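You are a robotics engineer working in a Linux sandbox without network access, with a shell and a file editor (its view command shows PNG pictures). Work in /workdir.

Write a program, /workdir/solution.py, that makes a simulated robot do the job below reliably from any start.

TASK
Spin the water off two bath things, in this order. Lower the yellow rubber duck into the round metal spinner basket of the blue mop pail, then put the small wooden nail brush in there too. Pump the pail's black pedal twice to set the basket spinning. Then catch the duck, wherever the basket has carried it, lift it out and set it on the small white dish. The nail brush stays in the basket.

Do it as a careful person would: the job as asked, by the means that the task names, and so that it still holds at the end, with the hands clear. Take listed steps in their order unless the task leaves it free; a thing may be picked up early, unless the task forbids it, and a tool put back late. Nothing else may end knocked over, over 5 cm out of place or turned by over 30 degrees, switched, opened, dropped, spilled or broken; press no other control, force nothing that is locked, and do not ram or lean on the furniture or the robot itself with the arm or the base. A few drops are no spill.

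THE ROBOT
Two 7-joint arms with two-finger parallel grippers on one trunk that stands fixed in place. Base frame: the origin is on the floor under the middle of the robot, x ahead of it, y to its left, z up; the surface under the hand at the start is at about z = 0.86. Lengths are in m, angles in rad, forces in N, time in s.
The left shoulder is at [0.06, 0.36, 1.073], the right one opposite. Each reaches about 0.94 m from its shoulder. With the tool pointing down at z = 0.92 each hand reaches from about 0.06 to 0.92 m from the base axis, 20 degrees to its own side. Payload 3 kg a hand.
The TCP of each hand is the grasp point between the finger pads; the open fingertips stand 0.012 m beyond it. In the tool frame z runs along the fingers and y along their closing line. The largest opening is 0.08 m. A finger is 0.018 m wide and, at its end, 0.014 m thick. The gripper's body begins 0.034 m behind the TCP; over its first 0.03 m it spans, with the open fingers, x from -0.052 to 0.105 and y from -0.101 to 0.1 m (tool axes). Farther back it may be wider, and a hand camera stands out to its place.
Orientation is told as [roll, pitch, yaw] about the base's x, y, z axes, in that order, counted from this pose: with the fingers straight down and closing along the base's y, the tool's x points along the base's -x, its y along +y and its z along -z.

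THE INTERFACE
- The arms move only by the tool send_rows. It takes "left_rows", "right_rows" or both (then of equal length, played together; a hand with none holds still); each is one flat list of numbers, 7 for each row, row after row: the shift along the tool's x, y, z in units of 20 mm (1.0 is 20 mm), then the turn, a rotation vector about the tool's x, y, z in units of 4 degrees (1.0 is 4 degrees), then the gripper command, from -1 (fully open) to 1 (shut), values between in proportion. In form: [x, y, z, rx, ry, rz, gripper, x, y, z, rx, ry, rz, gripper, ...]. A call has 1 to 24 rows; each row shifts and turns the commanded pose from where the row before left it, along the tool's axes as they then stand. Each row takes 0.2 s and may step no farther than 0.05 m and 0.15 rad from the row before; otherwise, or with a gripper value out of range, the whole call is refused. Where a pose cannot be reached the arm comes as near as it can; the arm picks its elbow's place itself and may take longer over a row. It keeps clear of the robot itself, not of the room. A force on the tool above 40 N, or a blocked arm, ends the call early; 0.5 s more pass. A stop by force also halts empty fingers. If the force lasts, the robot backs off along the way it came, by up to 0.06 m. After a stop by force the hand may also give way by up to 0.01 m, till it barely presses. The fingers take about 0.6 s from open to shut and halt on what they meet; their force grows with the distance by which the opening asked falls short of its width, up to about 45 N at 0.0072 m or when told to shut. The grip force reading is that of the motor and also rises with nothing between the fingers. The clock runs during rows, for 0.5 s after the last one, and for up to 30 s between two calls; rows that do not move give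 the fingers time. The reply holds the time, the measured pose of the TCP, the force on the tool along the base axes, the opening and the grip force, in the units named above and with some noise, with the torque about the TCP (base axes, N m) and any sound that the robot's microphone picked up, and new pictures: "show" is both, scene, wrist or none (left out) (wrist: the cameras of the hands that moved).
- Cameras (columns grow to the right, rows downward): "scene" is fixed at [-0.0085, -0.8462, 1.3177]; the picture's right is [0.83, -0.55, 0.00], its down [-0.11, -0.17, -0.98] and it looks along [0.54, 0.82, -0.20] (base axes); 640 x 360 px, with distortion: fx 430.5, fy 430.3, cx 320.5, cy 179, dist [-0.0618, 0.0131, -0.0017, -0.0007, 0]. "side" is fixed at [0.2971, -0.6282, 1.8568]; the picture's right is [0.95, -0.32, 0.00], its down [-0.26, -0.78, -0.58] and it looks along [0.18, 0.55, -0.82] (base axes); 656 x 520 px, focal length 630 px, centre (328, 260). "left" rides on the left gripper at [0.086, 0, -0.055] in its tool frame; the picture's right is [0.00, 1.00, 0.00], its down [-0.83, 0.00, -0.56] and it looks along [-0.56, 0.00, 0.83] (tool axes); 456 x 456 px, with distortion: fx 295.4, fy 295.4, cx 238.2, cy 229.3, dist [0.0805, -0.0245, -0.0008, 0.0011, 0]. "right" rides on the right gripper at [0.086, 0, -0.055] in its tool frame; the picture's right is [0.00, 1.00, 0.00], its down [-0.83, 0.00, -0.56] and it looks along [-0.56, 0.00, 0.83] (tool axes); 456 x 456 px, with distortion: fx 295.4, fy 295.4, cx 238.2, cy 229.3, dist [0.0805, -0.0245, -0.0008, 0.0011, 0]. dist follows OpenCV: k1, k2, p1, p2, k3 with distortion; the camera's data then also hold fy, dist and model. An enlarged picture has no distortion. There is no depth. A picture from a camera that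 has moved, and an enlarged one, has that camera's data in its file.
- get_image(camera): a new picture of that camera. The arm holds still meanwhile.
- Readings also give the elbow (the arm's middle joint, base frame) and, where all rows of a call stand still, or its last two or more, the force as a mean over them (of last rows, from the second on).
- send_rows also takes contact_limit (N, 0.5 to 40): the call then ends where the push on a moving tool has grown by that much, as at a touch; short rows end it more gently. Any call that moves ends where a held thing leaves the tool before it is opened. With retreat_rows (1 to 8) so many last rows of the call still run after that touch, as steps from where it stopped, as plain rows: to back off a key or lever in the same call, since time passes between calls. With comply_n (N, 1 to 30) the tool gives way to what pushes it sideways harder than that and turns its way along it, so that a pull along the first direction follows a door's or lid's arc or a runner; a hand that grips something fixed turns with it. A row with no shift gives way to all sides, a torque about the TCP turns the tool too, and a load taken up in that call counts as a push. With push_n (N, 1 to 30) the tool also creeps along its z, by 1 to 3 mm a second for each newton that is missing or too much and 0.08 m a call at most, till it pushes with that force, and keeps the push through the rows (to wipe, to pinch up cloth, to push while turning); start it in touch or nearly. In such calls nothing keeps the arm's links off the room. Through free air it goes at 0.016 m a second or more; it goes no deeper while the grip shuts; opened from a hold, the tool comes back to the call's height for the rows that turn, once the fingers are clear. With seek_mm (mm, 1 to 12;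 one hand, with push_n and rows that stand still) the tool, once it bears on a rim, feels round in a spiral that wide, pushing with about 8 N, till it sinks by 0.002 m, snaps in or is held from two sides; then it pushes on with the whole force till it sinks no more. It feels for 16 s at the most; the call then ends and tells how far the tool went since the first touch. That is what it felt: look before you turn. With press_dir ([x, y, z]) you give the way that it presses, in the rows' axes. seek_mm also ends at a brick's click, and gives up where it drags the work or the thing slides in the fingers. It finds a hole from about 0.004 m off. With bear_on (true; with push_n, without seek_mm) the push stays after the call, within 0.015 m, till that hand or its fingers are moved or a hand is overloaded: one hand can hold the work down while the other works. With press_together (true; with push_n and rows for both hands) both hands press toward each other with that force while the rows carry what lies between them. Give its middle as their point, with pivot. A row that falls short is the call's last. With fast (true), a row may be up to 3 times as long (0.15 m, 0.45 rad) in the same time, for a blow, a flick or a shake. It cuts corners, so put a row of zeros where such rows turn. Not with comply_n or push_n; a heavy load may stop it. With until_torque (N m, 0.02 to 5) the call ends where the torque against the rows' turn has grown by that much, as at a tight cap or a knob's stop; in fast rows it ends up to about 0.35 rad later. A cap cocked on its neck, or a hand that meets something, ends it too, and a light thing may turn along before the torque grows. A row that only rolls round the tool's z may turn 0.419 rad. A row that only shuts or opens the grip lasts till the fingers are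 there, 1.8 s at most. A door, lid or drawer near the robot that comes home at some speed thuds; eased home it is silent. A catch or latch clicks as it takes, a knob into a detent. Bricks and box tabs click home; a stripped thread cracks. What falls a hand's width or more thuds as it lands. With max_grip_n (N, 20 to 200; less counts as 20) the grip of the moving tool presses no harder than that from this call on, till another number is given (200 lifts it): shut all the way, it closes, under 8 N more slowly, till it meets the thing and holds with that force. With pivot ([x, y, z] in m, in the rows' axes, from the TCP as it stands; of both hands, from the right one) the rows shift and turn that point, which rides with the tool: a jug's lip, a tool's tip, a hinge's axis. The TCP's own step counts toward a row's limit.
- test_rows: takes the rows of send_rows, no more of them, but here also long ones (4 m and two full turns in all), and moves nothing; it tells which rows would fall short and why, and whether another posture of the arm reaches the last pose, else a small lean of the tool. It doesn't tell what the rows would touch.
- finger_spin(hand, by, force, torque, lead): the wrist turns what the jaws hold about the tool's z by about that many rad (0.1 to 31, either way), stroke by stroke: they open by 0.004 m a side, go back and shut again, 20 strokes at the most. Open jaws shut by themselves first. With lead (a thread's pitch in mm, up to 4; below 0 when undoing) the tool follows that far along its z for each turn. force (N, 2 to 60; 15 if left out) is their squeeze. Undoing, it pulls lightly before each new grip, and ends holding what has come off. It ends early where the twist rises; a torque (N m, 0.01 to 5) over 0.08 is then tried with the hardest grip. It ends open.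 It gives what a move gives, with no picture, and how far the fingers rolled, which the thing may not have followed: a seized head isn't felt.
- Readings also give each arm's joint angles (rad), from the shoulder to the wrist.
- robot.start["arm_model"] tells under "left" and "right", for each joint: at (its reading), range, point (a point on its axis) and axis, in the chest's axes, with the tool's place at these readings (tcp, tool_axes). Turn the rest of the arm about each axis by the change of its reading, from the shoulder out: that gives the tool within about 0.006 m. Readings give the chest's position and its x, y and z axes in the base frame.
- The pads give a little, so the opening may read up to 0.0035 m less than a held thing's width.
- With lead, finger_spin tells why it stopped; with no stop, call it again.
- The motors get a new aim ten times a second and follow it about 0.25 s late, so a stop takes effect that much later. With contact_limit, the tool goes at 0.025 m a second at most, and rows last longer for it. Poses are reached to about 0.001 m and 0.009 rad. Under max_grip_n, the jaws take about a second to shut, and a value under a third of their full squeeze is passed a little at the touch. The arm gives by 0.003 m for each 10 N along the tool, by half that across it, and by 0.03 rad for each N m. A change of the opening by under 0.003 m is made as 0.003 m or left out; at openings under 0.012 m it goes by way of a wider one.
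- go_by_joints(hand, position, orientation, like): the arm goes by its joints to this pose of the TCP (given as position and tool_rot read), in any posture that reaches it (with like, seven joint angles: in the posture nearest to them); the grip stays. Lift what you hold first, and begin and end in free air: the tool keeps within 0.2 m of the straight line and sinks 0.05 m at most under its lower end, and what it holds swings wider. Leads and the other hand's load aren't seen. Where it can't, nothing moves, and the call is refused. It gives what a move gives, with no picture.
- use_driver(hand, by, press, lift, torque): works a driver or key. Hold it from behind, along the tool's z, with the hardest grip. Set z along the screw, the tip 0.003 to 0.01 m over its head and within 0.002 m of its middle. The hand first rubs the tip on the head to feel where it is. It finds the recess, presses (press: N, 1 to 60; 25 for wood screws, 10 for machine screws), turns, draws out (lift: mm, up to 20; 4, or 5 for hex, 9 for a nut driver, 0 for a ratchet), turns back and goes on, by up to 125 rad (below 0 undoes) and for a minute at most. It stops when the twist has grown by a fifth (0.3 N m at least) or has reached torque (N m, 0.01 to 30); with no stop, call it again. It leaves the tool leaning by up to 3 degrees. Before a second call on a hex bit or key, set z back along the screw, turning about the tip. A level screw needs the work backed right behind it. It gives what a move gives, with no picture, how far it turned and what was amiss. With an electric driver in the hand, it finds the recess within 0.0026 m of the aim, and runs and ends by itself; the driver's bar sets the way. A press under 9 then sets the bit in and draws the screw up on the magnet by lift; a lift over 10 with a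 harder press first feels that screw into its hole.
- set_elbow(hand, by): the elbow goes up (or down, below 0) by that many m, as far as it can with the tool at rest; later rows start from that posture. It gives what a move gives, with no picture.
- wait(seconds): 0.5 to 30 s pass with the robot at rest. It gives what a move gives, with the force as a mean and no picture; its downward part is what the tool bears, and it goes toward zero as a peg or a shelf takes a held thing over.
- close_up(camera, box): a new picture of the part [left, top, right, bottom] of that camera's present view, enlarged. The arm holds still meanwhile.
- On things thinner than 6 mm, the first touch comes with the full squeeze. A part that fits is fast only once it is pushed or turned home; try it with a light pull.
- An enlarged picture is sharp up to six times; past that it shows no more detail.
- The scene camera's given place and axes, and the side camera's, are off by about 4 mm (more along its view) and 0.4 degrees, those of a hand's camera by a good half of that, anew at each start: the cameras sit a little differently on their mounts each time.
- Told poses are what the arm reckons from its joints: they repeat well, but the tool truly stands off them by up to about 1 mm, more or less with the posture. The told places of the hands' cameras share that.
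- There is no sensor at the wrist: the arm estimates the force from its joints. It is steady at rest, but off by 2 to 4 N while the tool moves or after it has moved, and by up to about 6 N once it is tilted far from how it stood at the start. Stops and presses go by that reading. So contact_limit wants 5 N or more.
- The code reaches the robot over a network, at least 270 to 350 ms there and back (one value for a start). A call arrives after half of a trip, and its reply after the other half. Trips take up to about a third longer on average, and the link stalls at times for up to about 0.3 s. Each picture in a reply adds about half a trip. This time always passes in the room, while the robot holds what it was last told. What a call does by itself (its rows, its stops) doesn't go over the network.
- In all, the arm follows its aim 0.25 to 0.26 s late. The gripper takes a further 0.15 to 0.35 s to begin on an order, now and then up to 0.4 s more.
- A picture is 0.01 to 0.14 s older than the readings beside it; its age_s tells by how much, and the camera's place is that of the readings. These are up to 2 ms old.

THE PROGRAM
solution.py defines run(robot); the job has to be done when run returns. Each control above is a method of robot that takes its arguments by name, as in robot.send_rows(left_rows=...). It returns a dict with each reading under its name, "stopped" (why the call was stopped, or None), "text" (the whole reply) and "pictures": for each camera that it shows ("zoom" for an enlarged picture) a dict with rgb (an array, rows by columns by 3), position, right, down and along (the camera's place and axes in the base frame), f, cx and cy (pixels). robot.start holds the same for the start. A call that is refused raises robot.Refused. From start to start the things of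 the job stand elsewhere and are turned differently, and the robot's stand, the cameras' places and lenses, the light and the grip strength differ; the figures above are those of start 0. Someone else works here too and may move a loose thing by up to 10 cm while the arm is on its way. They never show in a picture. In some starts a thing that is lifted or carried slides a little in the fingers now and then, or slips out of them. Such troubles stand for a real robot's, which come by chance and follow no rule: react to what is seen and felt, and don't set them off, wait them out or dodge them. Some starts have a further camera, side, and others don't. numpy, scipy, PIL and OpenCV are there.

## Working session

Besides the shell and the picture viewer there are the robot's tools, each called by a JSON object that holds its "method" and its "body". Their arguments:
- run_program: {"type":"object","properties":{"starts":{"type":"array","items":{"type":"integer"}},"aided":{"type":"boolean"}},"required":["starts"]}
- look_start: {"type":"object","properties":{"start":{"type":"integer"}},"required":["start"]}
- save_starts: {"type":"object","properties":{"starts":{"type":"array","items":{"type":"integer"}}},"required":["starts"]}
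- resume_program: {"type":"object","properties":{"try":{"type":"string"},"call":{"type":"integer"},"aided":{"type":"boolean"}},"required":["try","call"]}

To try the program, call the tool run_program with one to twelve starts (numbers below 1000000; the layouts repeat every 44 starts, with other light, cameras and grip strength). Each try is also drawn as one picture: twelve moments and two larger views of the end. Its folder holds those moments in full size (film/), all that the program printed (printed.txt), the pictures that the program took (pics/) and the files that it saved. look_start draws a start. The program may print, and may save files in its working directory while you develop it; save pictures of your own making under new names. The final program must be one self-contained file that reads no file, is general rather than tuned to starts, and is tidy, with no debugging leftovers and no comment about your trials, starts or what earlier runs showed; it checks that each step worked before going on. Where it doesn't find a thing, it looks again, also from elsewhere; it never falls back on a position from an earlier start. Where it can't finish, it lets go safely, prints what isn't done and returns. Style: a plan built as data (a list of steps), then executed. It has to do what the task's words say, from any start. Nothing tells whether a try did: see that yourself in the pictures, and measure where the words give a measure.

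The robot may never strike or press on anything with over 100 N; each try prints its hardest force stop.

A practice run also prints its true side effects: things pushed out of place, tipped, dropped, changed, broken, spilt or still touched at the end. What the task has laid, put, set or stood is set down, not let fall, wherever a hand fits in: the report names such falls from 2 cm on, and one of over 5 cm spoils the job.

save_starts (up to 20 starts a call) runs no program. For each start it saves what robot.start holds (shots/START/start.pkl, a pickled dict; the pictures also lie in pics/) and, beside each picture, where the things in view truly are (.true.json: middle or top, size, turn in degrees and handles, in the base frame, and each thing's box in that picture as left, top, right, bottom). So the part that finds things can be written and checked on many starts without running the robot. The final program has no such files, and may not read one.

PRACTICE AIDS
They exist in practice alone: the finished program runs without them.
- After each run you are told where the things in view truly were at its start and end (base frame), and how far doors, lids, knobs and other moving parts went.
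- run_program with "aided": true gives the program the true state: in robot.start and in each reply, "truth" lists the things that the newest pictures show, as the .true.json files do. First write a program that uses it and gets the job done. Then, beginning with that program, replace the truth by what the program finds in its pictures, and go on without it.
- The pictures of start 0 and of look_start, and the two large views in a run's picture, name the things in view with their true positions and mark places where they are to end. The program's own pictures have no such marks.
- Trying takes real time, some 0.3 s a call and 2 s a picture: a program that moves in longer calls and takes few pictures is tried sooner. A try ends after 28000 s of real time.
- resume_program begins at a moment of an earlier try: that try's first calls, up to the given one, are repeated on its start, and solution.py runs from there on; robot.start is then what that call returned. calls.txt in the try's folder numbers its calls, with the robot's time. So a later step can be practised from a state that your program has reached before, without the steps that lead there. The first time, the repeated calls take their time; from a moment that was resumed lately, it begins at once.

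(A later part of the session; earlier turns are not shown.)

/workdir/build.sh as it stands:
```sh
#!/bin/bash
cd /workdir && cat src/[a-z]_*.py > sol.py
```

```bash
cd /workdir && ./build.sh && cat t12.py rv.py lib.py && ls runs && cat runs/018_start0/printed.txt | cut -c1-220
```

```text
import sys,time,os,lib
from sol import *
class R:pass
starts=[int(x) for x in sys.argv[1:]] or sorted(int(x) for x in os.listdir('shots'))
for s in starts:
    d,t=lib.load(s);t0=time.time()
    if s%2:del d['pictures']['side']
    r=R();r.start=d;job=Job(r);sc=job.scene;views=job.start_views
    ax=np.array(t['pedal']['axis']);b=np.array(t['basket']['top'])
    out=f'{s:2d} edge {np.degrees(bearing(sc.counter.inward)-bearing(ax)):4.0f} {sc.counter.depth(b):.3f}'
    for name,key in(('pail','basket'),('dish','dish'),('brush','brush'),('duck','duck')):
        tp=np.array(t[key]['top' if name=='pail' else 'centre'])
        f=sc.search(name,views,np.array([0.4,0,0]) if name=='pail' else sc.spot('pail'),0.9);pose=f.pose
        if pose is None:out+=f' | {name} none';continue
        if f.likely:sc.note(name,pose)
        out+=f' | {name} {f.score:.2f} {apart(origin(pose),tp)*1e3:6.1f}'
    f=sc.search_pedal(views);out+=f' | pedal {f.score:.2f} {np.degrees(wrap(bearing(axis(f.pose,0))-bearing(ax)+np.pi/2)):.1f}'
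    print(out,f'{time.time()-t0:.1f}s',flush=True)
"""offline views of a run"""
import glob,re,sys,lib
from sol import *
def cams(run):
    out={}
    for side in('left','right'):
        c=Camera();c.view(lib.loadpic(f'{run}/pics/000_{side}.png'),0.08,True);out[side]=c
    return out
def views(run,nums,opening=0.06,cs=None,overview=False):
    cs=cs or cams(run);out=[]
    for n in nums:
        f=glob.glob(f'{run}/pics/{n:03d}_*.png')[0];side='left' if 'left' in f else 'right';p=lib.loadpic(f)
        v=cs[side].view(p,opening,overview);v.rgb=p['rgb'];v.name=f'{n}{side[0]}';out.append(v)
    return out
def draw(v,sc,shape,pose,im,col=(255,0,255)):
    for _,c,pts,n in sc.outlines(shape,pose,[v]):
        for q in v.pixels(placed(np.linalg.inv(v.told@v.camera.mount),pts)):cv2.circle(im,(int(q[0]),int(q[1])),1,col,-1)
def sheet(ims,n,out='view/a.png',h=340):
    ims=[cv2.resize(i if i.ndim==3 else np.dstack([i]*3),(h,h),interpolation=cv2.INTER_AREA) for i in ims]
    while len(ims)%n:ims.append(ims[0]*0)
    cv2.imwrite(out,np.vstack([np.hstack(ims[i:i+n]) for i in range(0,len(ims),n)]))
def m8(v,k):return (np.nan_to_num(v.maps[k],nan=0.2)*255).clip(0,255).astype(np.uint8)
def bgr(v):
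    im=v.rgb[:,:,::-1].copy();cv2.putText(im,v.name,(5,25),0,0.9,(0,0,255),2);return im
if __name__=='__main__':
    vs=views(sys.argv[1],[int(x) for x in sys.argv[3:]]);ims=[]
    ks=sys.argv[2].split(',')
    for v in vs:ims+=[bgr(v)]+[m8(v,k) for k in ks if k]
    sheet(ims,4 if len(ks)!=2 else 6,h=340 if len(ks)!=2 else 260)
import pickle,json,cv2,numpy as np
def load(s):
    d=pickle.load(open(f'shots/{s}/start.pkl','rb'))
    t=json.load(open(f'shots/{s}/pics/000_left.true.json'))['things']
    return d,truth(t)
def truth(t):
    def g(n,k):
        l=[x for x in t if x['name']==n and k in x]
        return l[0] if l else None
    return dict(duck=g('rubber duck','yaw'),brush=g('nail brush','yaw'),dish=g('tablet dish','yaw'),basket=g('mop spinner basket','top'),pedal=g('mop pail pedal','pivot'),spin=g('mop spinner basket','now'))
def loadpic(path):
    c=json.load(open(path[:-4]+'.json'))
    c={k:(np.array(v) if isinstance(v,list) else v) for k,v in c.items()}
    c['rgb']=cv2.imread(path)[:,:,::-1].copy()
    return c
def proj(c,P):
    P=np.asarray(P,float)-c['position']
    z=P@c['along'];x=P@c['right']/z;y=P@c['down']/z
    k1,k2,p1,p2,k3=c.get('dist',np.zeros(5)) if c.get('dist') is not None else np.zeros(5)
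    r2=x*x+y*y;g=1+r2*(k1+r2*(k2+r2*k3))
    xd=x*g+2*p1*x*y+p2*(r2+2*x*x);yd=y*g+p1*(r2+2*y*y)+2*p2*x*y
    return np.stack([c['cx']+c['f']*xd,c['cy']+c.get('fy',c['f'])*yd],-1)
def rays(c,uv):
    uv=np.asarray(uv,float)
    xd=(uv[...,0]-c['cx'])/c['f'];yd=(uv[...,1]-c['cy'])/c.get('fy',c['f'])
    k1,k2,p1,p2,k3=c.get('dist',np.zeros(5)) if c.get('dist') is not None else np.zeros(5)
    x,y=xd,yd
    for _ in range(8):
        r2=x*x+y*y;g=1+r2*(k1+r2*(k2+r2*k3))
        x=(xd-2*p1*x*y-p2*(r2+2*x*x))/g;y=(yd-p1*(r2+2*y*y)-2*p2*x*y)/g
    d=x[...,None]*c['right']+y[...,None]*c['down']+c['along']
    return d/np.linalg.norm(d,axis=-1,keepdims=True)
def circle(c,r,z,n=90):
    a=np.linspace(0,2*np.pi,n,endpoint=False)
    return np.stack([c[0]+r*np.cos(a),c[1]+r*np.sin(a),np.full(n,z)],1)
def crop(c,P,half,k,marks=()):
    u=proj(c,P);x0=int(u[0]-half);y0=int(u[1]-half)
    M=np.array([[k,0,-k*x0+(k-1)/2],[0,k,-k*y0+(k-1)/2]],float)
    im=cv2.warpAffine(c['rgb'][:,:,::-1],M,(int(2*half*k),int(2*half*k)),flags=cv2.INTER_CUBIC)
    for pts,col in marks:
        for q in np.atleast_2d(proj(c,pts)):
            q=M[:,:2]@q+M[:,2]
            cv2.circle(im,(int(round(q[0])),int(round(q[1]))),1,col,-1)
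    return im
004_start1
005_start1
006_start0
007_start0
008_start0
008_start21
008_start27
008_start37
009_start1
009_start37
010_start0
011_start0
012_start44
013_start44
014_start38
015_start28
016_start0
017_start0
018_start0
   0.0 #0  search 0.51 pail (0.530 -0.200 0.860) yaw -1 up 1.00 ERR 0.2 0.2 4 views 0.3s
   0.0 #0  look [ 0.53 -0.2   0.98] left c0.3 (0.504 -0.184 1.190) head -30 lean 0.03 span 0.69 tw 1.1 op 0.080
   8.5 #2  search 0.60 pail (0.529 -0.198 0.860) yaw 0 up 1.00 ERR -1.4 1.7 1 views 0.1s
   8.5 #2  look [ 0.53 -0.2   0.98] left c0.5 (0.527 -0.198 1.190) head 180 lean 0.12 span 0.70 tw -1.5 op 0.080
  14.6 #3 NOTE pail (0.530 -0.199 0.860) yaw 1 up 1.00 ERR -0.4 0.8 score 0.50 edge 0 0.160
  14.6 #3  search 0.75 dish (0.580 0.383 0.860) yaw 1 up 1.00 ERR -0.3 -0.2 6 views 0.4s
  14.6 #3  look [0.58 0.38 0.88] left c0.1 (0.592 0.405 1.190) head -120 lean 0.12 span 0.54 tw -1.4 op 0.080
  20.9 #4  search 0.59 dish (0.581 0.382 0.860) yaw -0 up 1.00 ERR 0.7 -1.1 1 views 0.0s
  20.9 #4  look [0.58 0.38 0.88] left c0.2 (0.559 0.395 1.190) head -30 lean 0.12 span 0.55 tw 0.2 op 0.080
  25.5 #5 NOTE dish (0.580 0.382 0.860) yaw -0 up 1.00 ERR 0.3 -0.6 score 0.76 edge 19 0.213
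  25.5 #5  search 0.56 brush (0.466 0.137 0.877) yaw 155 up 1.00 ERR 0.7 0.4 -0.0 yaw -0 tilt 0 8 views 5.2s
  25.5 #5  look [0.47 0.14 0.88] left c0.0 (0.453 0.159 1.190) head -60 lean 0.12 span 0.50 tw 0.2 op 0.080
  34.3 #6  search 0.58 brush (0.468 0.133 0.877) yaw 155 up -1.00 ERR 2.8 -4.0 0.0 yaw -0 tilt 0 1 views 0.6s
  34.3 #6  look [0.47 0.13 0.88] left c0.3 (0.490 0.146 1.190) head -150 lean 0.12 span 0.49 tw -1.4 op 0.080
  39.6 #7 NOTE brush (0.466 0.136 0.877) yaw -25 up 1.00 ERR 1.0 -0.7 -0.0 yaw 0 tilt 0 score 0.56 edge -3 0.162
done: find the things
  39.6 #7  search 0.57 duck (0.446 0.008 0.860) yaw 41 up 1.00 ERR 0.7 -0.6 -0.5 yaw -1 tilt 0 8 views 9.8s
  39.6 #7  look [0.45 0.01 0.88] left c0.0 (0.470 0.015 1.190) head -165 lean 0.12 span 0.54 tw -1.4 op 0.080
  52.7 #8  track 0.69 pail (0.531 -0.198 0.860) yaw 1 up 1.00 ERR 0.5 2.0
  52.7 #8 NOTE pail (0.531 -0.198 0.860) yaw 1 up 1.00 ERR 0.5 2.0 score 0.76 edge -3 0.163
  52.7 #8  search 0.58 duck (0.444 0.009 0.860) yaw 37 up 1.00 ERR -0.5 0.2 -0.5 yaw -5 tilt 0 1 views 0.9s
  52.7 #8  look [0.44 0.01 0.88] left c0.2 (0.438 0.034 1.190) head -75 lean 0.12 span 0.55 tw 0.2 op 0.080
  58.4 #9 NOTE duck (0.445 0.009 0.860) yaw 41 up 1.00 ERR -0.0 -0.0 -0.5 yaw -1 tilt 0 score 0.63 edge -3 0.163
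  58.4 #9 MOVE ('duck', 'pail') left c0.1 (0.457 0.020 0.917) head -109 lean 0.00 span 0.44 tw -0.4 op 0.072 aside False held [-0.014 -0.008  0.057] 0.3s
  72.1 #11  lower to 0.070 left 0.0000
  72.1 #11  track -0.00 duck (0.425 -0.007 0.860) yaw 41 up 1.00 ERR -110.0 -38.0 -0.5 yaw 2 tilt 0
lower the duck into the basket: the duck is no longer where it was; trying again
  75.1 #12  look [0.44 0.01 0.88] left c0.3 (0.421 0.002 1.190) head 15 lean 0.12 span 0.54 tw 1.9 op 0.080
  80.2 #13  track 0.79 pail (0.527 -0.199 0.860) yaw 1 up 1.00 ERR -3.1 1.0
  80.2 #13 NOTE pail (0.527 -0.199 0.860) yaw 1 up 1.00 ERR -3.1 1.0 score 0.76 edge -3 0.160
  80.2 #13  search 0.52 duck (0.536 0.030 0.860) yaw 39 up 1.00 ERR 0.9 -0.6 -0.5 yaw 0 tilt 0 1 views 1.7s
  80.2 #13  look [0.54 0.03 0.88] left c0.6 (0.523 0.009 1.190) head 60 lean 0.12 span 0.59 tw 2.5 op 0.080
  85.2 #14 NOTE duck (0.536 0.031 0.860) yaw 38 up 1.00 ERR 1.2 -0.2 -0.5 yaw -1 tilt 0 score 0.56 edge -3 0.160
  85.2 #14 MOVE ('duck', 'pail') left c0.0 (0.549 0.041 0.917) head -127 lean 0.00 span 0.50 tw -0.9 op 0.072 aside False held [-0.016 -0.004  0.057] 0.3s
 104.6 #17  lower to 0.070 left 0.0003
 104.6 #17  track 0.50 duck (0.536 0.030 0.860) yaw 37 up 1.00 ERR 0.7 -0.5 -0.5 yaw -2 tilt 0
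 108.8 #18  lower to 0.000 left -0.0000
 108.8 #18  track 0.54 duck (0.535 0.031 0.860) yaw 37 up 1.00 ERR 0.1 -0.1 -0.5 yaw -2 tilt 0
 113.2 #19  fingers (0.0,) 0.0418 16.6
 115.4 #20  in hand 0.55 duck (0.536 0.034 0.883) yaw 38 up 1.00 ERR -1.0 -0.4 -2.5 yaw -1 tilt 0 held [-0.014  -0.0044  0.06  ]
 118.6 #21  setting left c0.5 (0.503 -0.223 1.039) head -135 lean 0.00 span 0.67 tw -0.6 op 0.058 aside False thing [-0.037 -0.031  0.119]
 121.9 #22  in hand 0.55 duck (0.504 -0.223 1.132) yaw 30 up 1.00 ERR 0.1 0.4 -1.3 yaw -2 tilt 4 held [-0.0107 -0.0045  0.0585]
 121.9 #22  track 0.43 pail (0.531 -0.203 0.860) yaw 1 up 1.00 ERR 1.3 -3.2
 121.9 #22 NOTE pail (0.531 -0.203 0.860) yaw 1 up 1.00 ERR 1.3 -3.2 score 0.37 edge -3 0.164
 121.9 #22  setting left c0.6 (0.502 -0.220 1.038) head -150 lean 0.00 span 0.66 tw -0.9 op 0.058 aside False thing [-0.041 -0.019  0.119]
 130.7 #24  lower to 0.020 left 0.0012
 132.8 #25  lower to -0.001 left 0.0011
 135.1 #26  fingers (0.0578,) 0.0577 0.0
 139.2 #28  look [ 0.53 -0.2   0.98] left c0.2 (0.529 -0.203 1.190) head 180 lean 0.12 span 0.70 tw -1.5 op 0.080
 141.5 #29  track 0.51 pail (0.530 -0.202 0.860) yaw 0 up 1.00 ERR -0.1 -1.7
 141.5 #29 NOTE pail (0.530 -0.202 0.860) yaw 0 up 1.00 ERR -0.1 -1.7 score 0.59 edge -3 0.163
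 141.5 #29  search 0.51 duck (0.488 -0.225 0.978) yaw 16 up 1.00 ERR -0.1 -1.1 -0.5 yaw 0 tilt 0 1 views 0.3s
 141.5 #29  look [ 0.53 -0.2   0.98] left c0.5 (0.530 -0.171 1.190) head -90 lean 0.03 span 0.70 tw 0.1 op 0.080
 146.2 #30 NOTE duck (0.488 -0.225 0.978) yaw 17 up 1.00 ERR 0.2 -1.0 -0.5 yaw 1 tilt 0 score 0.58 edge 1 0.141
done: lower the duck into the basket
 146.2 #30  look [0.47 0.14 0.88] left c0.0 (0.453 0.158 1.190) head -60 lean 0.12 span 0.50 tw 0.2 op 0.080
 150.9 #31  search 0.58 brush (0.468 0.133 0.877) yaw 155 up -1.00 ERR 2.8 -3.8 0.0 yaw -0 tilt 0 1 views 0.8s
 150.9 #31  look [0.47 0.13 0.88] left c0.3 (0.490 0.146 1.190) head -150 lean 0.12 span 0.49 tw -1.4 op 0.080
 156.2 #32 NOTE brush (0.466 0.136 0.877) yaw 155 up 1.00 ERR 1.0 -0.5 -0.0 yaw 0 tilt 0 score 0.56 edge 1 0.141
 156.2 #32 MOVE ('brush', 'pail') left c0.5 (0.443 0.147 0.893) head -25 lean 0.45 span 0.27 tw 0.9 op 0.058 aside False held [-0.016  0.     0.025] 1.8s
 174.2 #34  lower to 0.070 left 0.0009
 174.2 #34  track 0.56 brush (0.465 0.137 0.877) yaw 155 up 1.00 ERR -0.2 0.3 -0.0 yaw 0 tilt 0
 178.4 #35  lower to 0.000 left 0.0008
 178.4 #35  track 0.41 brush (0.467 0.138 0.877) yaw 157 up 1.00 ERR 1.7 0.6 -0.0 yaw 2 tilt 0
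 182.3 #36  fingers (0.0,) 0.0355 22.5
 184.6 #37  in hand 0.40 brush (0.472 0.134 0.900) yaw 155 up 1.00 ERR 5.9 -3.4 -2.4 yaw -0 tilt 0 held [-0.02    0.0001  0.0311]
 187.9 #38  setting left c2.3 (0.552 -0.184 1.044) head 15 lean 0.00 span 0.67 tw 1.9 op 0.051 aside False thing [0.041 0.022 0.153]
 192.2 #39   off left [-4.9 -0.1  4.7] 0.015 span 0.703 tw 1.90 [-1.778, -0.77, 2.126, 0.913, 0.665, 1.625, 0.869] [-0.8, 0.6, -1.3]
 192.2 #39  in hand 0.48 brush (0.556 -0.189 1.167) yaw -168 up 0.88 ERR 1.6 0.1 0.7 yaw 0 tilt 28 held [-0.0155  0.0001  0.0288]
 192.2 #39  track 0.53 pail (0.541 -0.201 0.860) yaw 1 up 1.00 ERR 10.6 -0.6
 192.2 #39 NOTE pail (0.541 -0.201 0.860) yaw 1 up 1.00 ERR 10.6 -0.6 score 0.35 edge 1 0.152
 192.2 #39  setting left c1.2 (0.565 -0.194 1.036) head 15 lean 0.15 span 0.67 tw 1.9 op 0.051 aside False thing [0.044 0.012 0.15 ]
 194.3 #40   off left [-5.  -0.3  5.1] 0.014 span 0.704 tw 1.88 [-1.744, -0.812, 2.075, 0.897, 0.602, 1.562, 0.881] [-1.0, -0.1, -0.4]
 200.7 #41   off left [-3.7 -1.   5.2] 0.020 span 0.673 tw 1.89 [-1.651, -0.873, 2.107, 1.196, 0.623, 1.325, 0.822] [0.9, 0.5, -0.4]
 200.7 #41  lower to 0.020 left 0.0052
put the brush into the basket: the hand met something on its way to the pail; trying again
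 203.0 #42   off left [-4.   0.1  4.9] 0.014 span 0.704 tw 1.88 [-1.74, -0.822, 2.054, 0.894, 0.618, 1.566, 0.876] [1.6, -0.4, -3.3]
 203.0 #42  setting left c1.2 (0.565 -0.194 1.036) head 15 lean 0.15 span 0.67 tw 1.9 op 0.051 aside False thing [0.044 0.012 0.15 ]
 204.6 #43   off left [-3.8 -0.   4.5] 0.015 span 0.704 tw 1.88 [-1.738, -0.82, 2.054, 0.897, 0.616, 1.564, 0.876] [1.5, -0.7, -3.0]
 204.6 #43  in hand 0.46 brush (0.576 -0.192 1.167) yaw -167 up 0.94 ERR 4.9 0.7 -1.2 yaw -1 tilt 20 held [-0.0187  0.0001  0.0317]
 204.6 #43  track 0.60 pail (0.538 -0.200 0.860) yaw 1 up 1.00 ERR 8.1 -0.2
 204.6 #43 NOTE pail (0.538 -0.200 0.860) yaw 1 up 1.00 ERR 8.1 -0.2 score 0.44 edge 1 0.150
 204.6 #43  setting left c1.3 (0.555 -0.189 1.038) head -0 lean 0.15 span 0.65 tw 1.6 op 0.051 aside False thing [0.04  0.011 0.15 ]
 206.9 #44   off left [-4.  -0.4  5.4] 0.014 span 0.704 tw 1.62 [-1.765, -0.784, 2.136, 0.894, 0.557, 1.587, 0.639] [0.1, -0.4, -2.8]
 213.2 #45   off left [-3.9 -0.8  4.7] 0.018 span 0.657 tw 1.63 [-1.607, -0.796, 2.133, 1.309, 0.585, 1.243, 0.56] [0.3, 0.2, -1.4]
 213.2 #45  lower to 0.020 left 0.0047
 215.4 #46   off left [-3.4 -1.5  4.6] 0.018 span 0.652 tw 1.63 [-1.606, -0.815, 2.142, 1.337, 0.602, 1.204, 0.552] [-2.3, 2.4, -1.2]
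 215.4 #46  lower to -0.001 left 0.0046
 217.7 #47  fingers (0.0515,) 0.0514 0.0
 219.8 #48   off left [-3.6 -1.5  4.5] 0.018 span 0.662 tw 1.63 [-1.611, -0.792, 2.115, 1.267, 0.585, 1.286, 0.565] [-1.2, 0.8, -1.1]
 221.8 #49   off left [-5.2 -0.2  4.6] 0.019 span 0.704 tw 1.62 [-1.745, -0.794, 2.098, 0.904, 0.586, 1.588, 0.62] [0.4, -1.4, 0.2]
 221.8 #49  look [ 0.54 -0.2   0.98] left c0.4 (0.507 -0.200 1.190) head -0 lean 0.03 span 0.70 tw 1.7 op 0.080
 223.5 #50   off left [-5.4 -0.   4.6] 0.013 span 0.704 tw 1.68 [-1.751, -0.745, 2.183, 0.901, 0.585, 1.695, 0.675] [0.7, 0.9, -1.4]
 223.5 #50  track 0.62 pail (0.532 -0.203 0.860) yaw -0 up 1.00 ERR 1.7 -2.7
 223.5 #50 NOTE pail (0.532 -0.203 0.860) yaw -0 up 1.00 ERR 1.7 -2.7 score 0.63 edge 1 0.143
 223.5 #50  search 0.33 brush (0.567 -0.192 0.995) yaw -0 up -1.00 ERR 12.8 2.1 -0.0 yaw -1 tilt 0 1 views 0.7s
 223.5 #50  look [ 0.53 -0.2   0.98] left c0.5 (0.532 -0.172 1.190) head -90 lean 0.03 span 0.70 tw 0.1 op 0.080
 228.7 #51   off left [-4.4 -0.4  3.9] 0.016 span 0.698 tw 0.06 [-1.855, -0.651, 2.363, 0.972, 0.463, 1.639, -0.916] [0.7, 1.0, -1.0]
 228.7 #51  look [ 0.53 -0.2   0.98] left c0.4 (0.530 -0.202 1.190) head 165 lean 0.12 span 0.70 tw -1.8 op 0.080
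 234.0 #52   off left [-5.1 -0.2  4.4] 0.011 span 0.699 tw -1.75 [-1.845, -0.653, 2.44, 0.963, 0.351, 1.527, -2.676] [-0.4, 0.9, -0.3]
 234.0 #52  track 0.29 pail (0.527 -0.204 0.860) yaw -1 up 1.00 ERR -2.9 -3.8
 234.0 #52 NOTE pail (0.527 -0.204 0.860) yaw -1 up 1.00 ERR -2.9 -3.8 score 0.34 edge 1 0.148
 234.0 #52  search 0.32 brush (0.550 -0.193 0.995) yaw -176 up -1.00 ERR -4.1 1.3 0.0 yaw 3 tilt 0 1 views 0.7s
 234.0 #52  look [ 0.53 -0.2   0.98] left c0.7 (0.526 -0.202 1.190) head 120 lean 0.12 span 0.69 tw -2.5 op 0.080
 237.9 #53   off left [-5.2 -0.6  5.2] 0.013 span 0.692 tw -2.52 [-1.887, -0.59, 2.527, 1.037, 0.363, 1.477, -3.463] [0.2, 1.0, -0.9]
 237.9 #53  look [ 0.53 -0.2   0.98] right c0.6 (0.529 -0.203 1.190) head 15 lean 0.12 span 0.55 tw -0.8 op 0.080
 252.6 #56   off left [ 2.8  2.8 -3.3] 0.019 span 0.471 tw 0.79 [-2.499, 1.119, 2.396, 2.124, -0.693, 1.901, 0.759] [-1.0, 0.5, -0.4]
 257.1 #57  track 0.47 pail (0.531 -0.203 0.860) yaw -1 up 1.00 ERR 1.3 -2.5
 257.1 #57 NOTE pail (0.531 -0.203 0.860) yaw -1 up 1.00 ERR 1.3 -2.5 score 0.37 edge 1 0.153
 257.1 #57  search 0.33 brush (0.553 -0.194 0.995) yaw 179 up 1.00 ERR -1.5 0.4 0.0 yaw -2 tilt 0 1 views 0.6s
 257.1 #57  look [ 0.53 -0.2   0.98] right c0.3 (0.532 -0.204 1.190) head -75 lean 0.12 span 0.52 tw -2.4 op 0.080
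 262.1 #58  look [ 0.53 -0.2   0.98] right c0.8 (0.529 -0.203 1.190) head -165 lean 0.12 span 0.49 tw 2.3 op 0.080
 273.1 #60  track 0.40 pail (0.529 -0.204 0.860) yaw -1 up 1.00 ERR -1.4 -4.1
 273.1 #60 NOTE pail (0.529 -0.204 0.860) yaw -1 up 1.00 ERR -1.4 -4.1 score 0.38 edge 1 0.150
 273.1 #60  search 0.26 brush (0.547 -0.197 0.995) yaw 2 up -1.00 ERR -6.7 -2.9 -0.0 yaw 1 tilt 0 1 views 0.4s
 273.1 #60  look [ 0.53 -0.2   0.98] right c0.3 (0.528 -0.202 1.190) head 105 lean 0.12 span 0.52 tw 0.8 op 0.080
 278.0 #61  look [0.52 0.01 0.88] right c0.1 (0.543 -0.009 1.190) head 135 lean 0.12 span 0.60 tw 1.0 op 0.080
 281.5 #62  track 0.59 pail (0.523 -0.198 0.860) yaw -1 up 1.00 ERR -6.6 1.6
 281.5 #62 NOTE pail (0.523 -0.198 0.860) yaw -1 up 1.00 ERR -6.6 1.6 score 0.43 edge 1 0.145
 281.5 #62  search 0.35 brush (0.539 -0.207 0.995) yaw -1 up -1.00 ERR -15.1 -13.2 -0.0 yaw -2 tilt 0 1 views 0.4s
 281.5 #62  look [ 0.52 -0.2   0.98] right c0.3 (0.525 -0.198 1.190) head 15 lean 0.12 span 0.54 tw -0.9 op 0.080
 286.8 #63 NOTE brush (0.553 -0.194 0.995) yaw -180 up 1.00 ERR -1.5 -0.2 0.0 yaw -1 tilt 0 score 0.49 edge 1 0.145
done: put the brush into the basket
 286.8 #63  look [ 0.52 -0.2   0.98] right c0.3 (0.524 -0.200 1.190) head -75 lean 0.12 span 0.51 tw -2.5 op 0.080
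 291.8 #64  track 0.58 pail (0.534 -0.203 0.860) yaw -1 up 1.00 ERR 3.8 -2.7
 291.8 #64 NOTE pail (0.534 -0.203 0.860) yaw -1 up 1.00 ERR 3.8 -2.7 score 0.58 edge 1 0.155
 291.8 #64  search 0.51 duck (0.492 -0.236 0.978) yaw 30 up 1.00 ERR 0.4 -2.5 -0.5 yaw 2 tilt 0 1 views 0.7s
 291.8 #64  look [ 0.53 -0.2   0.98] right c0.4 (0.533 -0.201 1.190) head 105 lean 0.12 span 0.52 tw 0.8 op 0.080
 300.7 #66 NOTE duck (0.491 -0.233 0.978) yaw 28 up 1.00 ERR -1.2 0.6 -0.5 yaw 0 tilt 0 score 0.48 edge 1 0.155
 300.7 #66  look [ 0.53 -0.2   0.98] right c0.3 (0.532 -0.203 1.190) head -165 lean 0.12 span 0.50 tw 2.3 op 0.080
 305.9 #67  search 0.53 pail (0.531 -0.201 0.860) yaw 2 up 1.00 ERR 0.9 -0.9 1 views 0.1s
 305.9 #67  look [ 0.53 -0.2   0.98] right c0.5 (0.533 -0.200 1.190) head 15 lean 0.12 span 0.55 tw -0.9 op 0.080
 313.9 #69 NOTE pail (0.530 -0.201 0.860) yaw 2 up 1.00 ERR -0.3 -0.9 score 0.58 edge 1 0.151
 313.9 #69  pedal 0.45 pedal (0.529 -0.198 0.860) yaw -90 up 1.00 ERR yaw 0.1
 313.9 #69  look [ 0.53 -0.41  0.96] right c0.1 (0.525 -0.412 1.190) head -15 lean 0.12 span 0.53 tw -0.9 op 0.080
 318.4 #70  look [ 0.53 -0.41  0.96] right c0.2 (0.529 -0.418 1.190) head 75 lean 0.12 span 0.51 tw 0.7 op 0.080
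 322.9 #71  pedal 0.43 pedal (0.530 -0.200 0.860) yaw -90 up 1.00 ERR yaw -0.3
 322.9 #71 NOTE pedal (0.530 -0.200 0.860) yaw -90 up 1.00 ERR yaw -0.3 score 0.43 edge 1 0.151
 322.9 #71 PRESS right c1.5 (0.529 -0.451 0.982) head 107 lean 0.30 span 0.44 tw 1.3 op 0.000
 333.2 #73  lower to 0.070 left 0.0001
 333.2 #73  track 0.35 pedal (0.529 -0.201 0.860) yaw -90 up 1.00 ERR yaw 0.3
 336.9 #74  lower to 0.012 left 0.0002
 336.9 #74  track 0.48 pedal (0.517 -0.205 0.860) yaw -89 up 1.00 ERR yaw 0.9
 340.3 #76   off right [-0.8 -2.2  8.2] 0.012 span 0.419 tw 1.34 [0.323, 0.099, -0.595, 2.363, 0.408, 0.899, -2.428] [-2.1, -4.5, 17.8]
 341.4 #77   off right [-0.9 -3.1  8.2] 0.012 span 0.417 tw 1.34 [0.323, 0.108, -0.59, 2.367, 0.419, 0.888, -2.433] [-3.3, -5.9, 18.0]
 345.2 #79   off right [-0.8 -2.7  8.1] 0.010 span 0.419 tw 1.34 [0.302, 0.098, -0.574, 2.361, 0.405, 0.899, -2.426] [-4.0, -4.7, 17.9]
 346.2 #80   off right [-0.7 -3.3  8. ] 0.011 span 0.417 tw 1.34 [0.302, 0.108, -0.569, 2.365, 0.415, 0.888, -2.431] [-3.3, -5.9, 18.5]
 356.6 #83  look [ 0.53 -0.2   0.98] right c0.0 (0.528 -0.200 1.190) head 135 lean 0.12 span 0.51 tw 1.3 op 0.080
 359.9 #84  track 0.60 pail (0.528 -0.201 0.860) yaw 1 up 1.00 ERR -0.5 -1.1
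 359.9 #84 NOTE pail (0.528 -0.201 0.860) yaw 1 up 1.00 ERR -0.5 -1.1 score 0.69 edge 1 0.150
 359.9 #84  search 0.43 duck (0.520 -0.145 0.978) yaw -84 up 1.00 ERR -0.8 -0.7 -0.5 yaw 0 tilt 0 1 views 0.3s
 359.9 #84  look [ 0.53 -0.2   0.98] right c0.2 (0.530 -0.200 1.190) head 45 lean 0.12 span 0.54 tw -0.3 op 0.080
 364.7 #85 NOTE duck (0.520 -0.145 0.978) yaw -85 up 1.00 ERR -1.1 -0.9 -0.5 yaw -1 tilt 0 score 0.50 edge 1 0.150
 367.7 #86  track 0.49 duck (0.520 -0.145 0.978) yaw -86 up 1.00 ERR -1.4 -1.0 -0.5 yaw -2 tilt 0
done: pump the pedal twice and let the basket spin
 367.7 #86  look [ 0.53 -0.2   0.98] right c0.3 (0.530 -0.202 1.190) head -45 lean 0.12 span 0.53 tw -1.9 op 0.080
 372.0 #87  track 0.62 pail (0.527 -0.200 0.860) yaw 0 up 1.00 ERR -2.3 0.3
 372.0 #87 NOTE pail (0.527 -0.200 0.860) yaw 0 up 1.00 ERR -2.3 0.3 score 0.60 edge 1 0.148
 372.0 #87  search 0.49 duck (0.521 -0.146 0.978) yaw -86 up 1.00 ERR -0.4 -1.6 -0.5 yaw -2 tilt 0 1 views 0.8s
 372.0 #87  look [ 0.53 -0.2   0.98] right c0.8 (0.525 -0.201 1.190) head -150 lean 0.12 span 0.49 tw 2.5 op 0.080
 383.0 #89 NOTE duck (0.520 -0.145 0.978) yaw -86 up 1.00 ERR -1.0 -1.4 -0.5 yaw -2 tilt 0 score 0.43 edge 1 0.148
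 383.0 #89 MOVE ('duck', 'dish') left c1.7 (0.521 -0.164 1.038) head -86 lean 0.30 span 0.69 tw 0.1 op 0.072 aside False held [-0.    -0.     0.063] 0.2s
 398.6 #92   off right [-2.8  1.9  0.2] 0.009 span 0.471 tw -0.79 [-0.552, -0.632, -0.164, 2.201, -0.094, 1.562, 0.106] [1.3, 0.1, 0.3]
 406.5 #94   off left [-4.2 -0.4  5. ] 0.015 span 0.701 tw 0.14 [-1.735, -0.723, 2.211, 0.937, 0.391, 1.66, -0.803] [2.6, 0.9, -1.6]
 410.8 #95   off left [-4.5 -1.1  4.9] 0.017 span 0.704 tw 0.12 [-1.806, -0.829, 2.293, 0.911, 0.379, 1.747, -0.82] [-0.1, -1.7, -1.0]
 410.8 #95  lower to 0.070 left 0.0049
 410.8 #95  track 0.36 duck (0.521 -0.147 0.978) yaw -85 up 1.00 ERR 0.3 -3.4 -0.5 yaw -1 tilt 0
 415.0 #96   off left [-3.8 -2.   4.5] 0.014 span 0.690 tw 0.13 [-1.763, -0.871, 2.286, 1.051, 0.4, 1.646, -0.841] [-0.2, -0.9, -1.9]
 415.0 #96  lower to 0.000 left 0.0045
 415.0 #96  track 0.29 duck (0.521 -0.149 0.978) yaw -84 up 1.00 ERR -0.0 -5.1 -0.5 yaw 0 tilt 0
 419.3 #97  fingers (0.0,) 0.0422 17.2
 421.6 #98   off left [-3.7 -1.5  4.7] 0.014 span 0.700 tw 0.12 [-1.799, -0.885, 2.285, 0.948, 0.407, 1.724, -0.834] [0.0, -0.1, -1.9]
 421.6 #98  in hand 0.34 duck (0.518 -0.151 1.005) yaw -87 up 1.00 ERR 0.3 -2.4 1.6 yaw -1 tilt 0 held [ 0.0015 -0.0001  0.0659]
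 424.0 #99   off left [-5.1 -0.5  5.2] 0.012 span 0.701 tw 0.14 [-1.74, -0.717, 2.229, 0.934, 0.375, 1.651, -0.794] [-0.3, -0.9, -1.7]
 424.0 #99  setting left c0.6 (0.566 0.368 0.927) head -135 lean 0.30 span 0.38 tw -1.5 op 0.058 aside False thing [0.001 0.001 0.004]
 429.1 #100  in hand 0.34 duck (0.580 0.379 1.124) yaw -136 up 1.00 ERR -3.0 -3.0 -2.6 yaw 0 tilt 7 held [-0.0026 -0.0001  0.0691]
 429.1 #100  track 0.48 dish (0.580 0.382 0.860) yaw -0 up 1.00 ERR -0.3 -0.6
 429.1 #100 NOTE dish (0.580 0.382 0.860) yaw -0 up 1.00 ERR -0.3 -0.6 score 0.00 edge 1 0.148
 429.1 #100  setting left c0.5 (0.587 0.375 0.935) head -45 lean 0.15 span 0.47 tw -0.0 op 0.058 aside False thing [ 0.002 -0.002  0.006]
 444.0 #102   off left [ 2.2 -3.3  0.4] 0.014 span 0.471 tw -0.01 [-1.131, 0.365, 1.18, 2.164, -0.515, 1.007, -0.433] [0.1, 1.3, -1.9]
 444.0 #102  lower to 0.020 left 0.0004
 444.0 #102  track 0.61 dish (0.582 0.381 0.860) yaw -1 up 1.00 ERR 2.2 -2.4
 446.2 #103   off left [ 2.6 -3.5  1.5] 0.015 span 0.467 tw -0.01 [-1.082, 0.403, 1.126, 2.173, -0.562, 0.977, -0.4] [0.3, 0.7, 0.7]
 446.2 #103  lower to -0.001 left 0.0015
 448.5 #104  fingers (0.0582,) 0.0581 0.0
 450.2 #105   off left [ 2.3 -2.9  0.6] 0.014 span 0.475 tw -0.01 [-1.178, 0.326, 1.232, 2.152, -0.468, 1.037, -0.466] [1.3, -0.4, -3.0]
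 453.0 #106  look [0.58 0.38 0.88] left c0.0 (0.565 0.396 1.190) head -45 lean 0.12 span 0.55 tw -0.1 op 0.080
 454.6 #107  search 0.51 duck (0.587 0.375 0.864) yaw -48 up 1.00 ERR 1.5 -0.8 -0.5 yaw -0 tilt 0 1 views 0.3s
 454.6 #107  look [0.59 0.38 0.88] left c0.2 (0.604 0.393 1.190) head -135 lean 0.12 span 0.54 tw -1.6 op 0.080
 459.6 #108 NOTE duck (0.585 0.375 0.864) yaw -49 up 1.00 ERR 0.5 -0.9 -0.5 yaw -1 tilt 0 score 0.56 edge 1 0.148
 459.6 #108  track 0.26 dish (0.579 0.378 0.860) yaw -0 up 1.00 ERR -0.9 -4.8
 459.6 #108  search 0.15 dish (0.455 0.323 0.860) yaw 0 up 1.00 ERR -125.2 -59.7 2 views 0.1s
 459.6 #108  look [0.58 0.38 0.88] left c0.5 (0.562 0.365 1.190) head 45 lean 0.12 span 0.54 tw 1.6 op 0.080
 468.6 #110  search 0.53 dish (0.584 0.385 0.860) yaw 0 up 1.00 ERR 3.7 1.9 1 views 0.0s
 468.6 #110  look [0.58 0.38 0.88] left c0.7 (0.584 0.360 1.190) head 90 lean 0.12 span 0.54 tw 2.4 op 0.080
 471.9 #111 NOTE dish (0.583 0.385 0.860) yaw -0 up 1.00 ERR 3.3 1.7 score 0.52 edge 0 0.147
done: set the duck on the dish
 471.9 #111  look [ 0.53 -0.2   0.98] left c0.4 (0.497 -0.208 1.190) head 15 lean 0.03 span 0.70 tw 2.0 op 0.080
 477.7 #112   off left [-5.1 -0.   5.4] 0.010 span 0.705 tw 1.96 [-1.855, -0.672, 2.464, 0.89, 0.382, 1.665, 1.028] [0.1, -0.3, -2.4]
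 477.7 #112  track 0.58 pail (0.530 -0.203 0.860) yaw 0 up 1.00 ERR 1.2 -2.6
 477.7 #112 NOTE pail (0.530 -0.203 0.860) yaw 0 up 1.00 ERR 1.2 -2.6 score 0.58 edge 0 0.150
 477.7 #112  search 0.17 brush (0.441 -0.173 0.996) yaw 118 up 0.00 ERR -16.8 47.6 1.0 yaw 10 tilt 0 1 views 0.5s
 477.7 #112  look [ 0.53 -0.2   0.98] left c0.5 (0.522 -0.173 1.190) head -75 lean 0.03 span 0.69 tw 0.3 op 0.080
 482.9 #113   off left [-4.3 -0.4  4.8] 0.018 span 0.692 tw 0.33 [-1.822, -0.604, 2.382, 1.04, 0.419, 1.597, -0.637] [-1.3, -0.3, -1.5]
 482.9 #113  look [ 0.53 -0.2   0.98] left c0.4 (0.528 -0.203 1.190) head 180 lean 0.12 span 0.70 tw -1.5 op 0.080
 488.0 #114   off left [-4.8  0.1  5.6] 0.017 span 0.703 tw -1.49 [-1.855, -0.667, 2.454, 0.927, 0.319, 1.555, -2.403] [-2.1, -1.4, -3.1]
 488.0 #114  track 0.39 pail (0.529 -0.203 0.860) yaw 0 up 1.00 ERR 0.4 -2.7
 488.0 #114 NOTE pail (0.529 -0.203 0.860) yaw 0 up 1.00 ERR 0.4 -2.7 score 0.42 edge 0 0.149
 488.0 #114  search 0.26 brush (0.451 -0.224 0.996) yaw 102 up -0.00 ERR -7.5 -2.7 1.0 yaw -6 tilt 0 1 views 0.1s
 488.0 #114  look [ 0.53 -0.2   0.98] left c0.6 (0.528 -0.201 1.190) head 120 lean 0.12 span 0.69 tw -2.5 op 0.080
 491.9 #115   off left [-4.6 -0.3  5. ] 0.016 span 0.693 tw -2.53 [-1.871, -0.602, 2.485, 1.028, 0.398, 1.484, -3.482] [-0.1, 0.2, -1.6]
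 491.9 #115 NOTE brush (0.450 -0.222 0.996) yaw 104 up -0.00 ERR -7.6 -1.2 1.0 yaw -4 tilt 0 score 0.36 edge 0 0.159
done: leave the brush in the basket
 506.3 #118   off left [ 1.4  2.2 -1.9] 0.017 span 0.471 tw 0.79 [-2.524, 1.098, 2.402, 2.124, -0.677, 1.89, 0.744] [-1.2, 0.5, -1.7]
done: take the hands away
 506.3 #118 END cpu 56 spin 3499.8
```

```bash
cd /workdir && timeout 570 python3 t12.py 2>&1 | cut -c1-170
```

```text
 0 edge    0 0.130 | pail 0.58    0.9 | dish 0.75    0.5 | brush 0.58    1.0 | duck 0.43    1.0 | pedal 0.42 0.0 7.2s
 1 edge    1 0.127 | pail 0.56    2.3 | dish 0.50    6.3 | brush 0.38    7.1 | duck 0.54    4.3 | pedal 0.38 -0.0 6.3s
 2 edge    1 0.116 | pail 0.82    2.9 | dish 0.80    1.8 | brush 0.77    1.1 | duck 0.58    0.7 | pedal 0.23 6.3 6.5s
 3 edge    1 0.138 | pail 0.67    5.4 | dish 0.71    7.2 | brush 0.65    5.8 | duck 0.52    5.2 | pedal 0.37 0.2 5.8s
 4 edge    0 0.140 | pail 0.72    3.4 | dish 0.79    3.3 | brush 0.69    1.9 | duck 0.50    3.7 | pedal 0.59 0.3 7.0s
 5 edge    0 0.140 | pail 0.79    2.6 | dish 0.61    1.1 | brush 0.79    4.6 | duck 0.54    4.8 | pedal 0.59 -0.1 5.8s
 6 edge    0 0.140 | pail 0.54    2.1 | dish 0.64    4.0 | brush 0.59    1.5 | duck 0.44    2.3 | pedal 0.47 -0.5 6.9s
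 7 edge   -1 0.100 | pail 0.66    3.2 | dish 0.62    0.2 | brush 0.64    5.7 | duck 0.40    1.8 | pedal 0.26 0.1 3.9s
 8 edge    0 0.140 | pail 0.66    2.2 | dish 0.77    1.2 | brush 0.75    2.3 | duck 0.54    1.0 | pedal 0.29 0.2 7.1s
 9 edge    0 0.140 | pail 0.77    1.8 | dish 0.61    6.4 | brush 0.64    2.0 | duck 0.48    2.9 | pedal 0.57 0.4 5.3s
10 edge   -7 0.182 | pail 0.50    2.4 | dish 0.65    7.4 | brush 0.71    7.0 | duck 0.42    4.1 | pedal 0.33 -0.3 6.4s
11 edge    0 0.140 | pail 0.75    2.5 | dish 0.64    1.0 | brush 0.72    1.9 | duck 0.56    2.8 | pedal 0.54 0.1 6.8s
12 edge    1 0.128 | pail 0.68    5.7 | dish 0.44    7.0 | brush 0.65    6.0 | duck 0.53    4.7 | pedal 0.44 0.4 7.9s
13 edge    0 0.140 | pail 0.64    1.7 | dish 0.88    1.7 | brush 0.70    0.5 | duck 0.46    1.0 | pedal 0.40 -0.7 4.7s
14 edge    0 0.130 | pail 0.66    4.1 | dish 0.80    8.8 | brush 0.68    7.8 | duck 0.45   10.5 | pedal 0.16 -0.1 6.3s
15 edge    0 0.140 | pail 0.63    0.6 | dish 0.66    5.6 | brush 0.77    2.6 | duck 0.60    3.2 | pedal 0.41 -0.3 5.6s
16 edge    0 -0.000 | pail 0.59    3.7 | dish 0.49    1.2 | brush 0.71    8.5 | duck 0.50    2.4 | pedal 0.36 -0.7 6.0s
17 edge   -1 0.149 | pail 0.80    1.9 | dish 0.86    4.3 | brush 0.78    2.8 | duck 0.57    2.2 | pedal 0.23 11.9 6.1s
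18 edge   -0 0.151 | pail 0.61    2.2 | dish 0.81    3.2 | brush 0.66    3.1 | duck 0.55    4.2 | pedal 0.38 -0.1 8.4s
19 edge    0 0.140 | pail 0.74    6.1 | dish 0.91    5.0 | brush 0.55    7.3 | duck 0.48    4.3 | pedal 0.48 0.1 5.4s
20 edge    0 0.140 | pail 0.68    2.5 | dish 0.94    0.2 | brush 0.70    2.1 | duck 0.44    1.9 | pedal 0.51 -0.0 7.2s
21 edge    0 0.080 | pail 0.42   12.8 | dish 0.54 1409.0 | brush 0.45   23.9 | duck 0.36    1.6 | pedal 0.22 -144.1 4.6s
22 edge   -1 0.117 | pail 0.63    1.5 | dish 0.82    1.7 | brush 0.77    2.2 | duck 0.45    4.0 | pedal 0.25 -0.0 6.3s
23 edge    0 0.140 | pail 0.71    3.5 | dish 0.71    6.4 | brush 0.46    2.9 | duck 0.43    4.2 | pedal 0.54 0.4 4.9s
24 edge    1 0.111 | pail 0.59    2.9 | dish 0.68    2.9 | brush 0.72    1.7 | duck 0.56    2.8 | pedal 0.43 0.0 5.9s
25 edge   -1 0.161 | pail 0.68    1.6 | dish 0.93    1.7 | brush 0.70    2.5 | duck 0.57    3.2 | pedal 0.34 -0.5 6.0s
26 edge    0 0.140 | pail 0.74    1.2 | dish 0.68    1.9 | brush 0.74    1.7 | duck 0.63    2.5 | pedal 0.60 -0.2 7.3s
27 edge    0 0.130 | pail 0.67    0.7 | dish 0.58    4.6 | brush 0.60    3.6 | duck 0.57    1.8 | pedal 0.32 -0.4 5.8s
28 edge    1 0.136 | pail 0.77    2.8 | dish 0.76    1.6 | brush 0.59    5.2 | duck 0.55    0.6 | pedal 0.31 0.1 6.9s
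29 edge   -1 0.143 | pail 0.67    5.6 | dish 0.82   20.8 | brush 0.68   15.0 | duck 0.53    2.6 | pedal 0.26 -0.3 6.3s
30 edge    1 0.128 | pail 0.59    1.7 | dish 0.51    6.2 | brush 0.53    8.2 | duck 0.39    0.9 | pedal 0.44 -0.1 7.1s
31 edge    0 0.150 | pail 0.70    4.0 | dish 0.51    4.8 | brush 0.71    2.3 | duck 0.57    2.7 | pedal 0.56 -0.4 5.2s
32 edge    0 0.140 | pail 0.77    2.3 | dish 0.83    2.4 | brush 0.81    1.4 | duck 0.60    1.4 | pedal 0.47 -0.6 7.6s
33 edge    1 0.128 | pail 0.83    3.3 | dish 0.77    5.1 | brush 0.76    3.5 | duck 0.50    5.7 | pedal 0.39 0.5 2.9s
34 edge    0 0.140 | pail 0.60    4.3 | dish 0.58    3.9 | brush 0.46    2.8 | duck 0.41    4.2 | pedal 0.30 -0.1 8.5s
35 edge  -15 0.281 | pail 0.65    5.9 | dish 0.63    6.1 | brush 0.48   10.9 | duck 0.39    6.5 | pedal 0.35 -0.6 3.0s
36 edge    0 0.130 | pail 0.67    2.9 | dish 0.93    0.4 | brush 0.78    1.6 | duck 0.65    0.7 | pedal 0.43 0.1 7.3s
37 edge    3 0.125 | pail 0.71    0.9 | dish 0.88    3.8 | brush 0.47   17.3 | duck none | pedal 0.51 -0.3 2.7s
38 edge   -1 0.131 | pail 0.65    5.0 | dish 0.64    4.0 | brush 0.71    2.1 | duck 0.49    1.5 | pedal 0.33 -0.2 6.2s
39 edge    0 0.140 | pail 0.75    1.3 | dish 0.64    1.6 | brush 0.86    6.0 | duck 0.56    1.9 | pedal 0.41 -0.2 5.7s
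40 edge   -0 0.143 | pail 0.73    2.2 | dish 0.90    2.3 | brush 0.74    1.2 | duck 0.53    3.7 | pedal 0.35 -0.2 6.8s
41 edge    0 0.140 | pail 0.74    0.5 | dish 0.72    2.1 | brush 0.54    0.4 | duck 0.54    3.6 | pedal 0.47 -0.3 5.3s
42 edge    0 0.140 | pail 0.71    1.5 | dish 0.71    1.1 | brush 0.59    1.4 | duck 0.53    1.3 | pedal 0.35 0.2 7.7s
43 edge   -1 0.133 | pail 0.75    2.0 | dish 0.60    1.7 | brush 0.70    3.3 | duck 0.40    1.9 | pedal 0.58 0.2 5.7s
44 edge    0 0.140 | pail 0.50    1.8 | dish 0.52    4.2 | brush 0.42    1.7 | duck 0.34    2.4 | pedal 0.35 -0.2 6.1s
45 edge   -1 0.132 | pail 0.66    3.7 | dish 0.63    2.2 | brush 0.62    1.3 | duck 0.56    2.3 | pedal 0.26 -0.2 6.4s
46 edge   -1 0.138 | pail 0.78    3.7 | dish 0.76    1.4 | brush 0.70    2.6 | duck 0.52    1.6 | pedal 0.30 -0.2 7.3s
47 edge    1 0.138 | pail 0.70    2.8 | dish 0.81    4.6 | brush 0.69    3.5 | duck 0.45    2.9 | pedal 0.56 -0.3 5.6s
61 edge   -1 0.150 | pail 0.77    4.4 | dish 0.87    5.9 | brush 0.60    6.9 | duck 0.57    4.9 | pedal 0.18 0.5 5.0s
62 edge   -0 0.136 | pail 0.53    3.1 | dish 0.75    2.0 | brush 0.70    2.1 | duck 0.56    3.6 | pedal 0.30 -0.2 8.1s
```

```bash
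cd /workdir && ls runs/018_start0 runs/018_start0/pics | head -60; ls runs/018_start0/pics/*.png | wc -l; cat runs/018_start0/calls.txt | head -20; ls runs/018_start0/pics/*.png | xargs -n1 basename | tr '\n' ' '
```

```text
runs/018_start0:
calls.txt
film
film.png
pics
printed.txt
solution.py

runs/018_start0/pics:
000_left.json
000_left.png
000_right.json
000_right.png
000_scene.json
000_scene.png
000_side.json
000_side.png
002_left.json
002_left.png
004_left.json
004_left.png
006_left.json
006_left.png
008_left.json
008_left.png
009_left.json
009_left.png
011_left.json
011_left.png
013_left.json
013_left.png
015_left.json
015_left.png
018_left.json
018_left.png
021_left.json
021_left.png
023_left.json
023_left.png
028_left.json
028_left.png
030_left.json
030_left.png
033_left.json
033_left.png
035_left.json
035_left.png
038_left.json
038_left.png
045_left.json
045_left.png
046_left.json
046_left.png
047_left.json
047_left.png
049_left.json
049_left.png
052_left.json
052_left.png
054_left.json
67
1 4.7 s send_rows
2 8.5 s send_rows
3 14.6 s send_rows
4 20.9 s send_rows
5 25.5 s send_rows
6 34.3 s send_rows
7 39.6 s send_rows
8 52.7 s send_rows
9 58.4 s send_rows
10 62.9 s send_rows
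11 72.1 s send_rows
12 75.1 s send_rows
13 80.2 s send_rows
14 85.2 s send_rows
15 93.0 s send_rows
16 95.3 s send_rows
17 104.6 s send_rows
18 108.8 s send_rows
19 113.2 s send_rows
20 115.4 s send_rows
000_left.png 000_right.png 000_scene.png 000_side.png 002_left.png 004_left.png 006_left.png 008_left.png 009_left.png 011_left.png 013_left.png 015_left.png 018_left.png 021_left.png 023_left.png 028_left.png 030_left.png 033_left.png 035_left.png 038_left.png 045_left.png 046_left.png 047_left.png 049_left.png 052_left.png 054_left.png 056_left.png 059_left.png 061_left.png 064_left.png 066_left.png 072_left.png 073_left.png 075_left.png 076_left.png 081_right.png 082_right.png 085_right.png 086_right.png 088_right.png 089_right.png 090_right.png 093_right.png 094_right.png 096_right.png 097_right.png 099_right.png 101_right.png 102_right.png 114_right.png 115_right.png 116_right.png 117_right.png 120_right.png 127_left.png 128_left.png 130_left.png 132_left.png 135_left.png 141_left.png 142_left.png 144_left.png 145_left.png 146_left.png 148_left.png 149_left.png 150_left.png 
```

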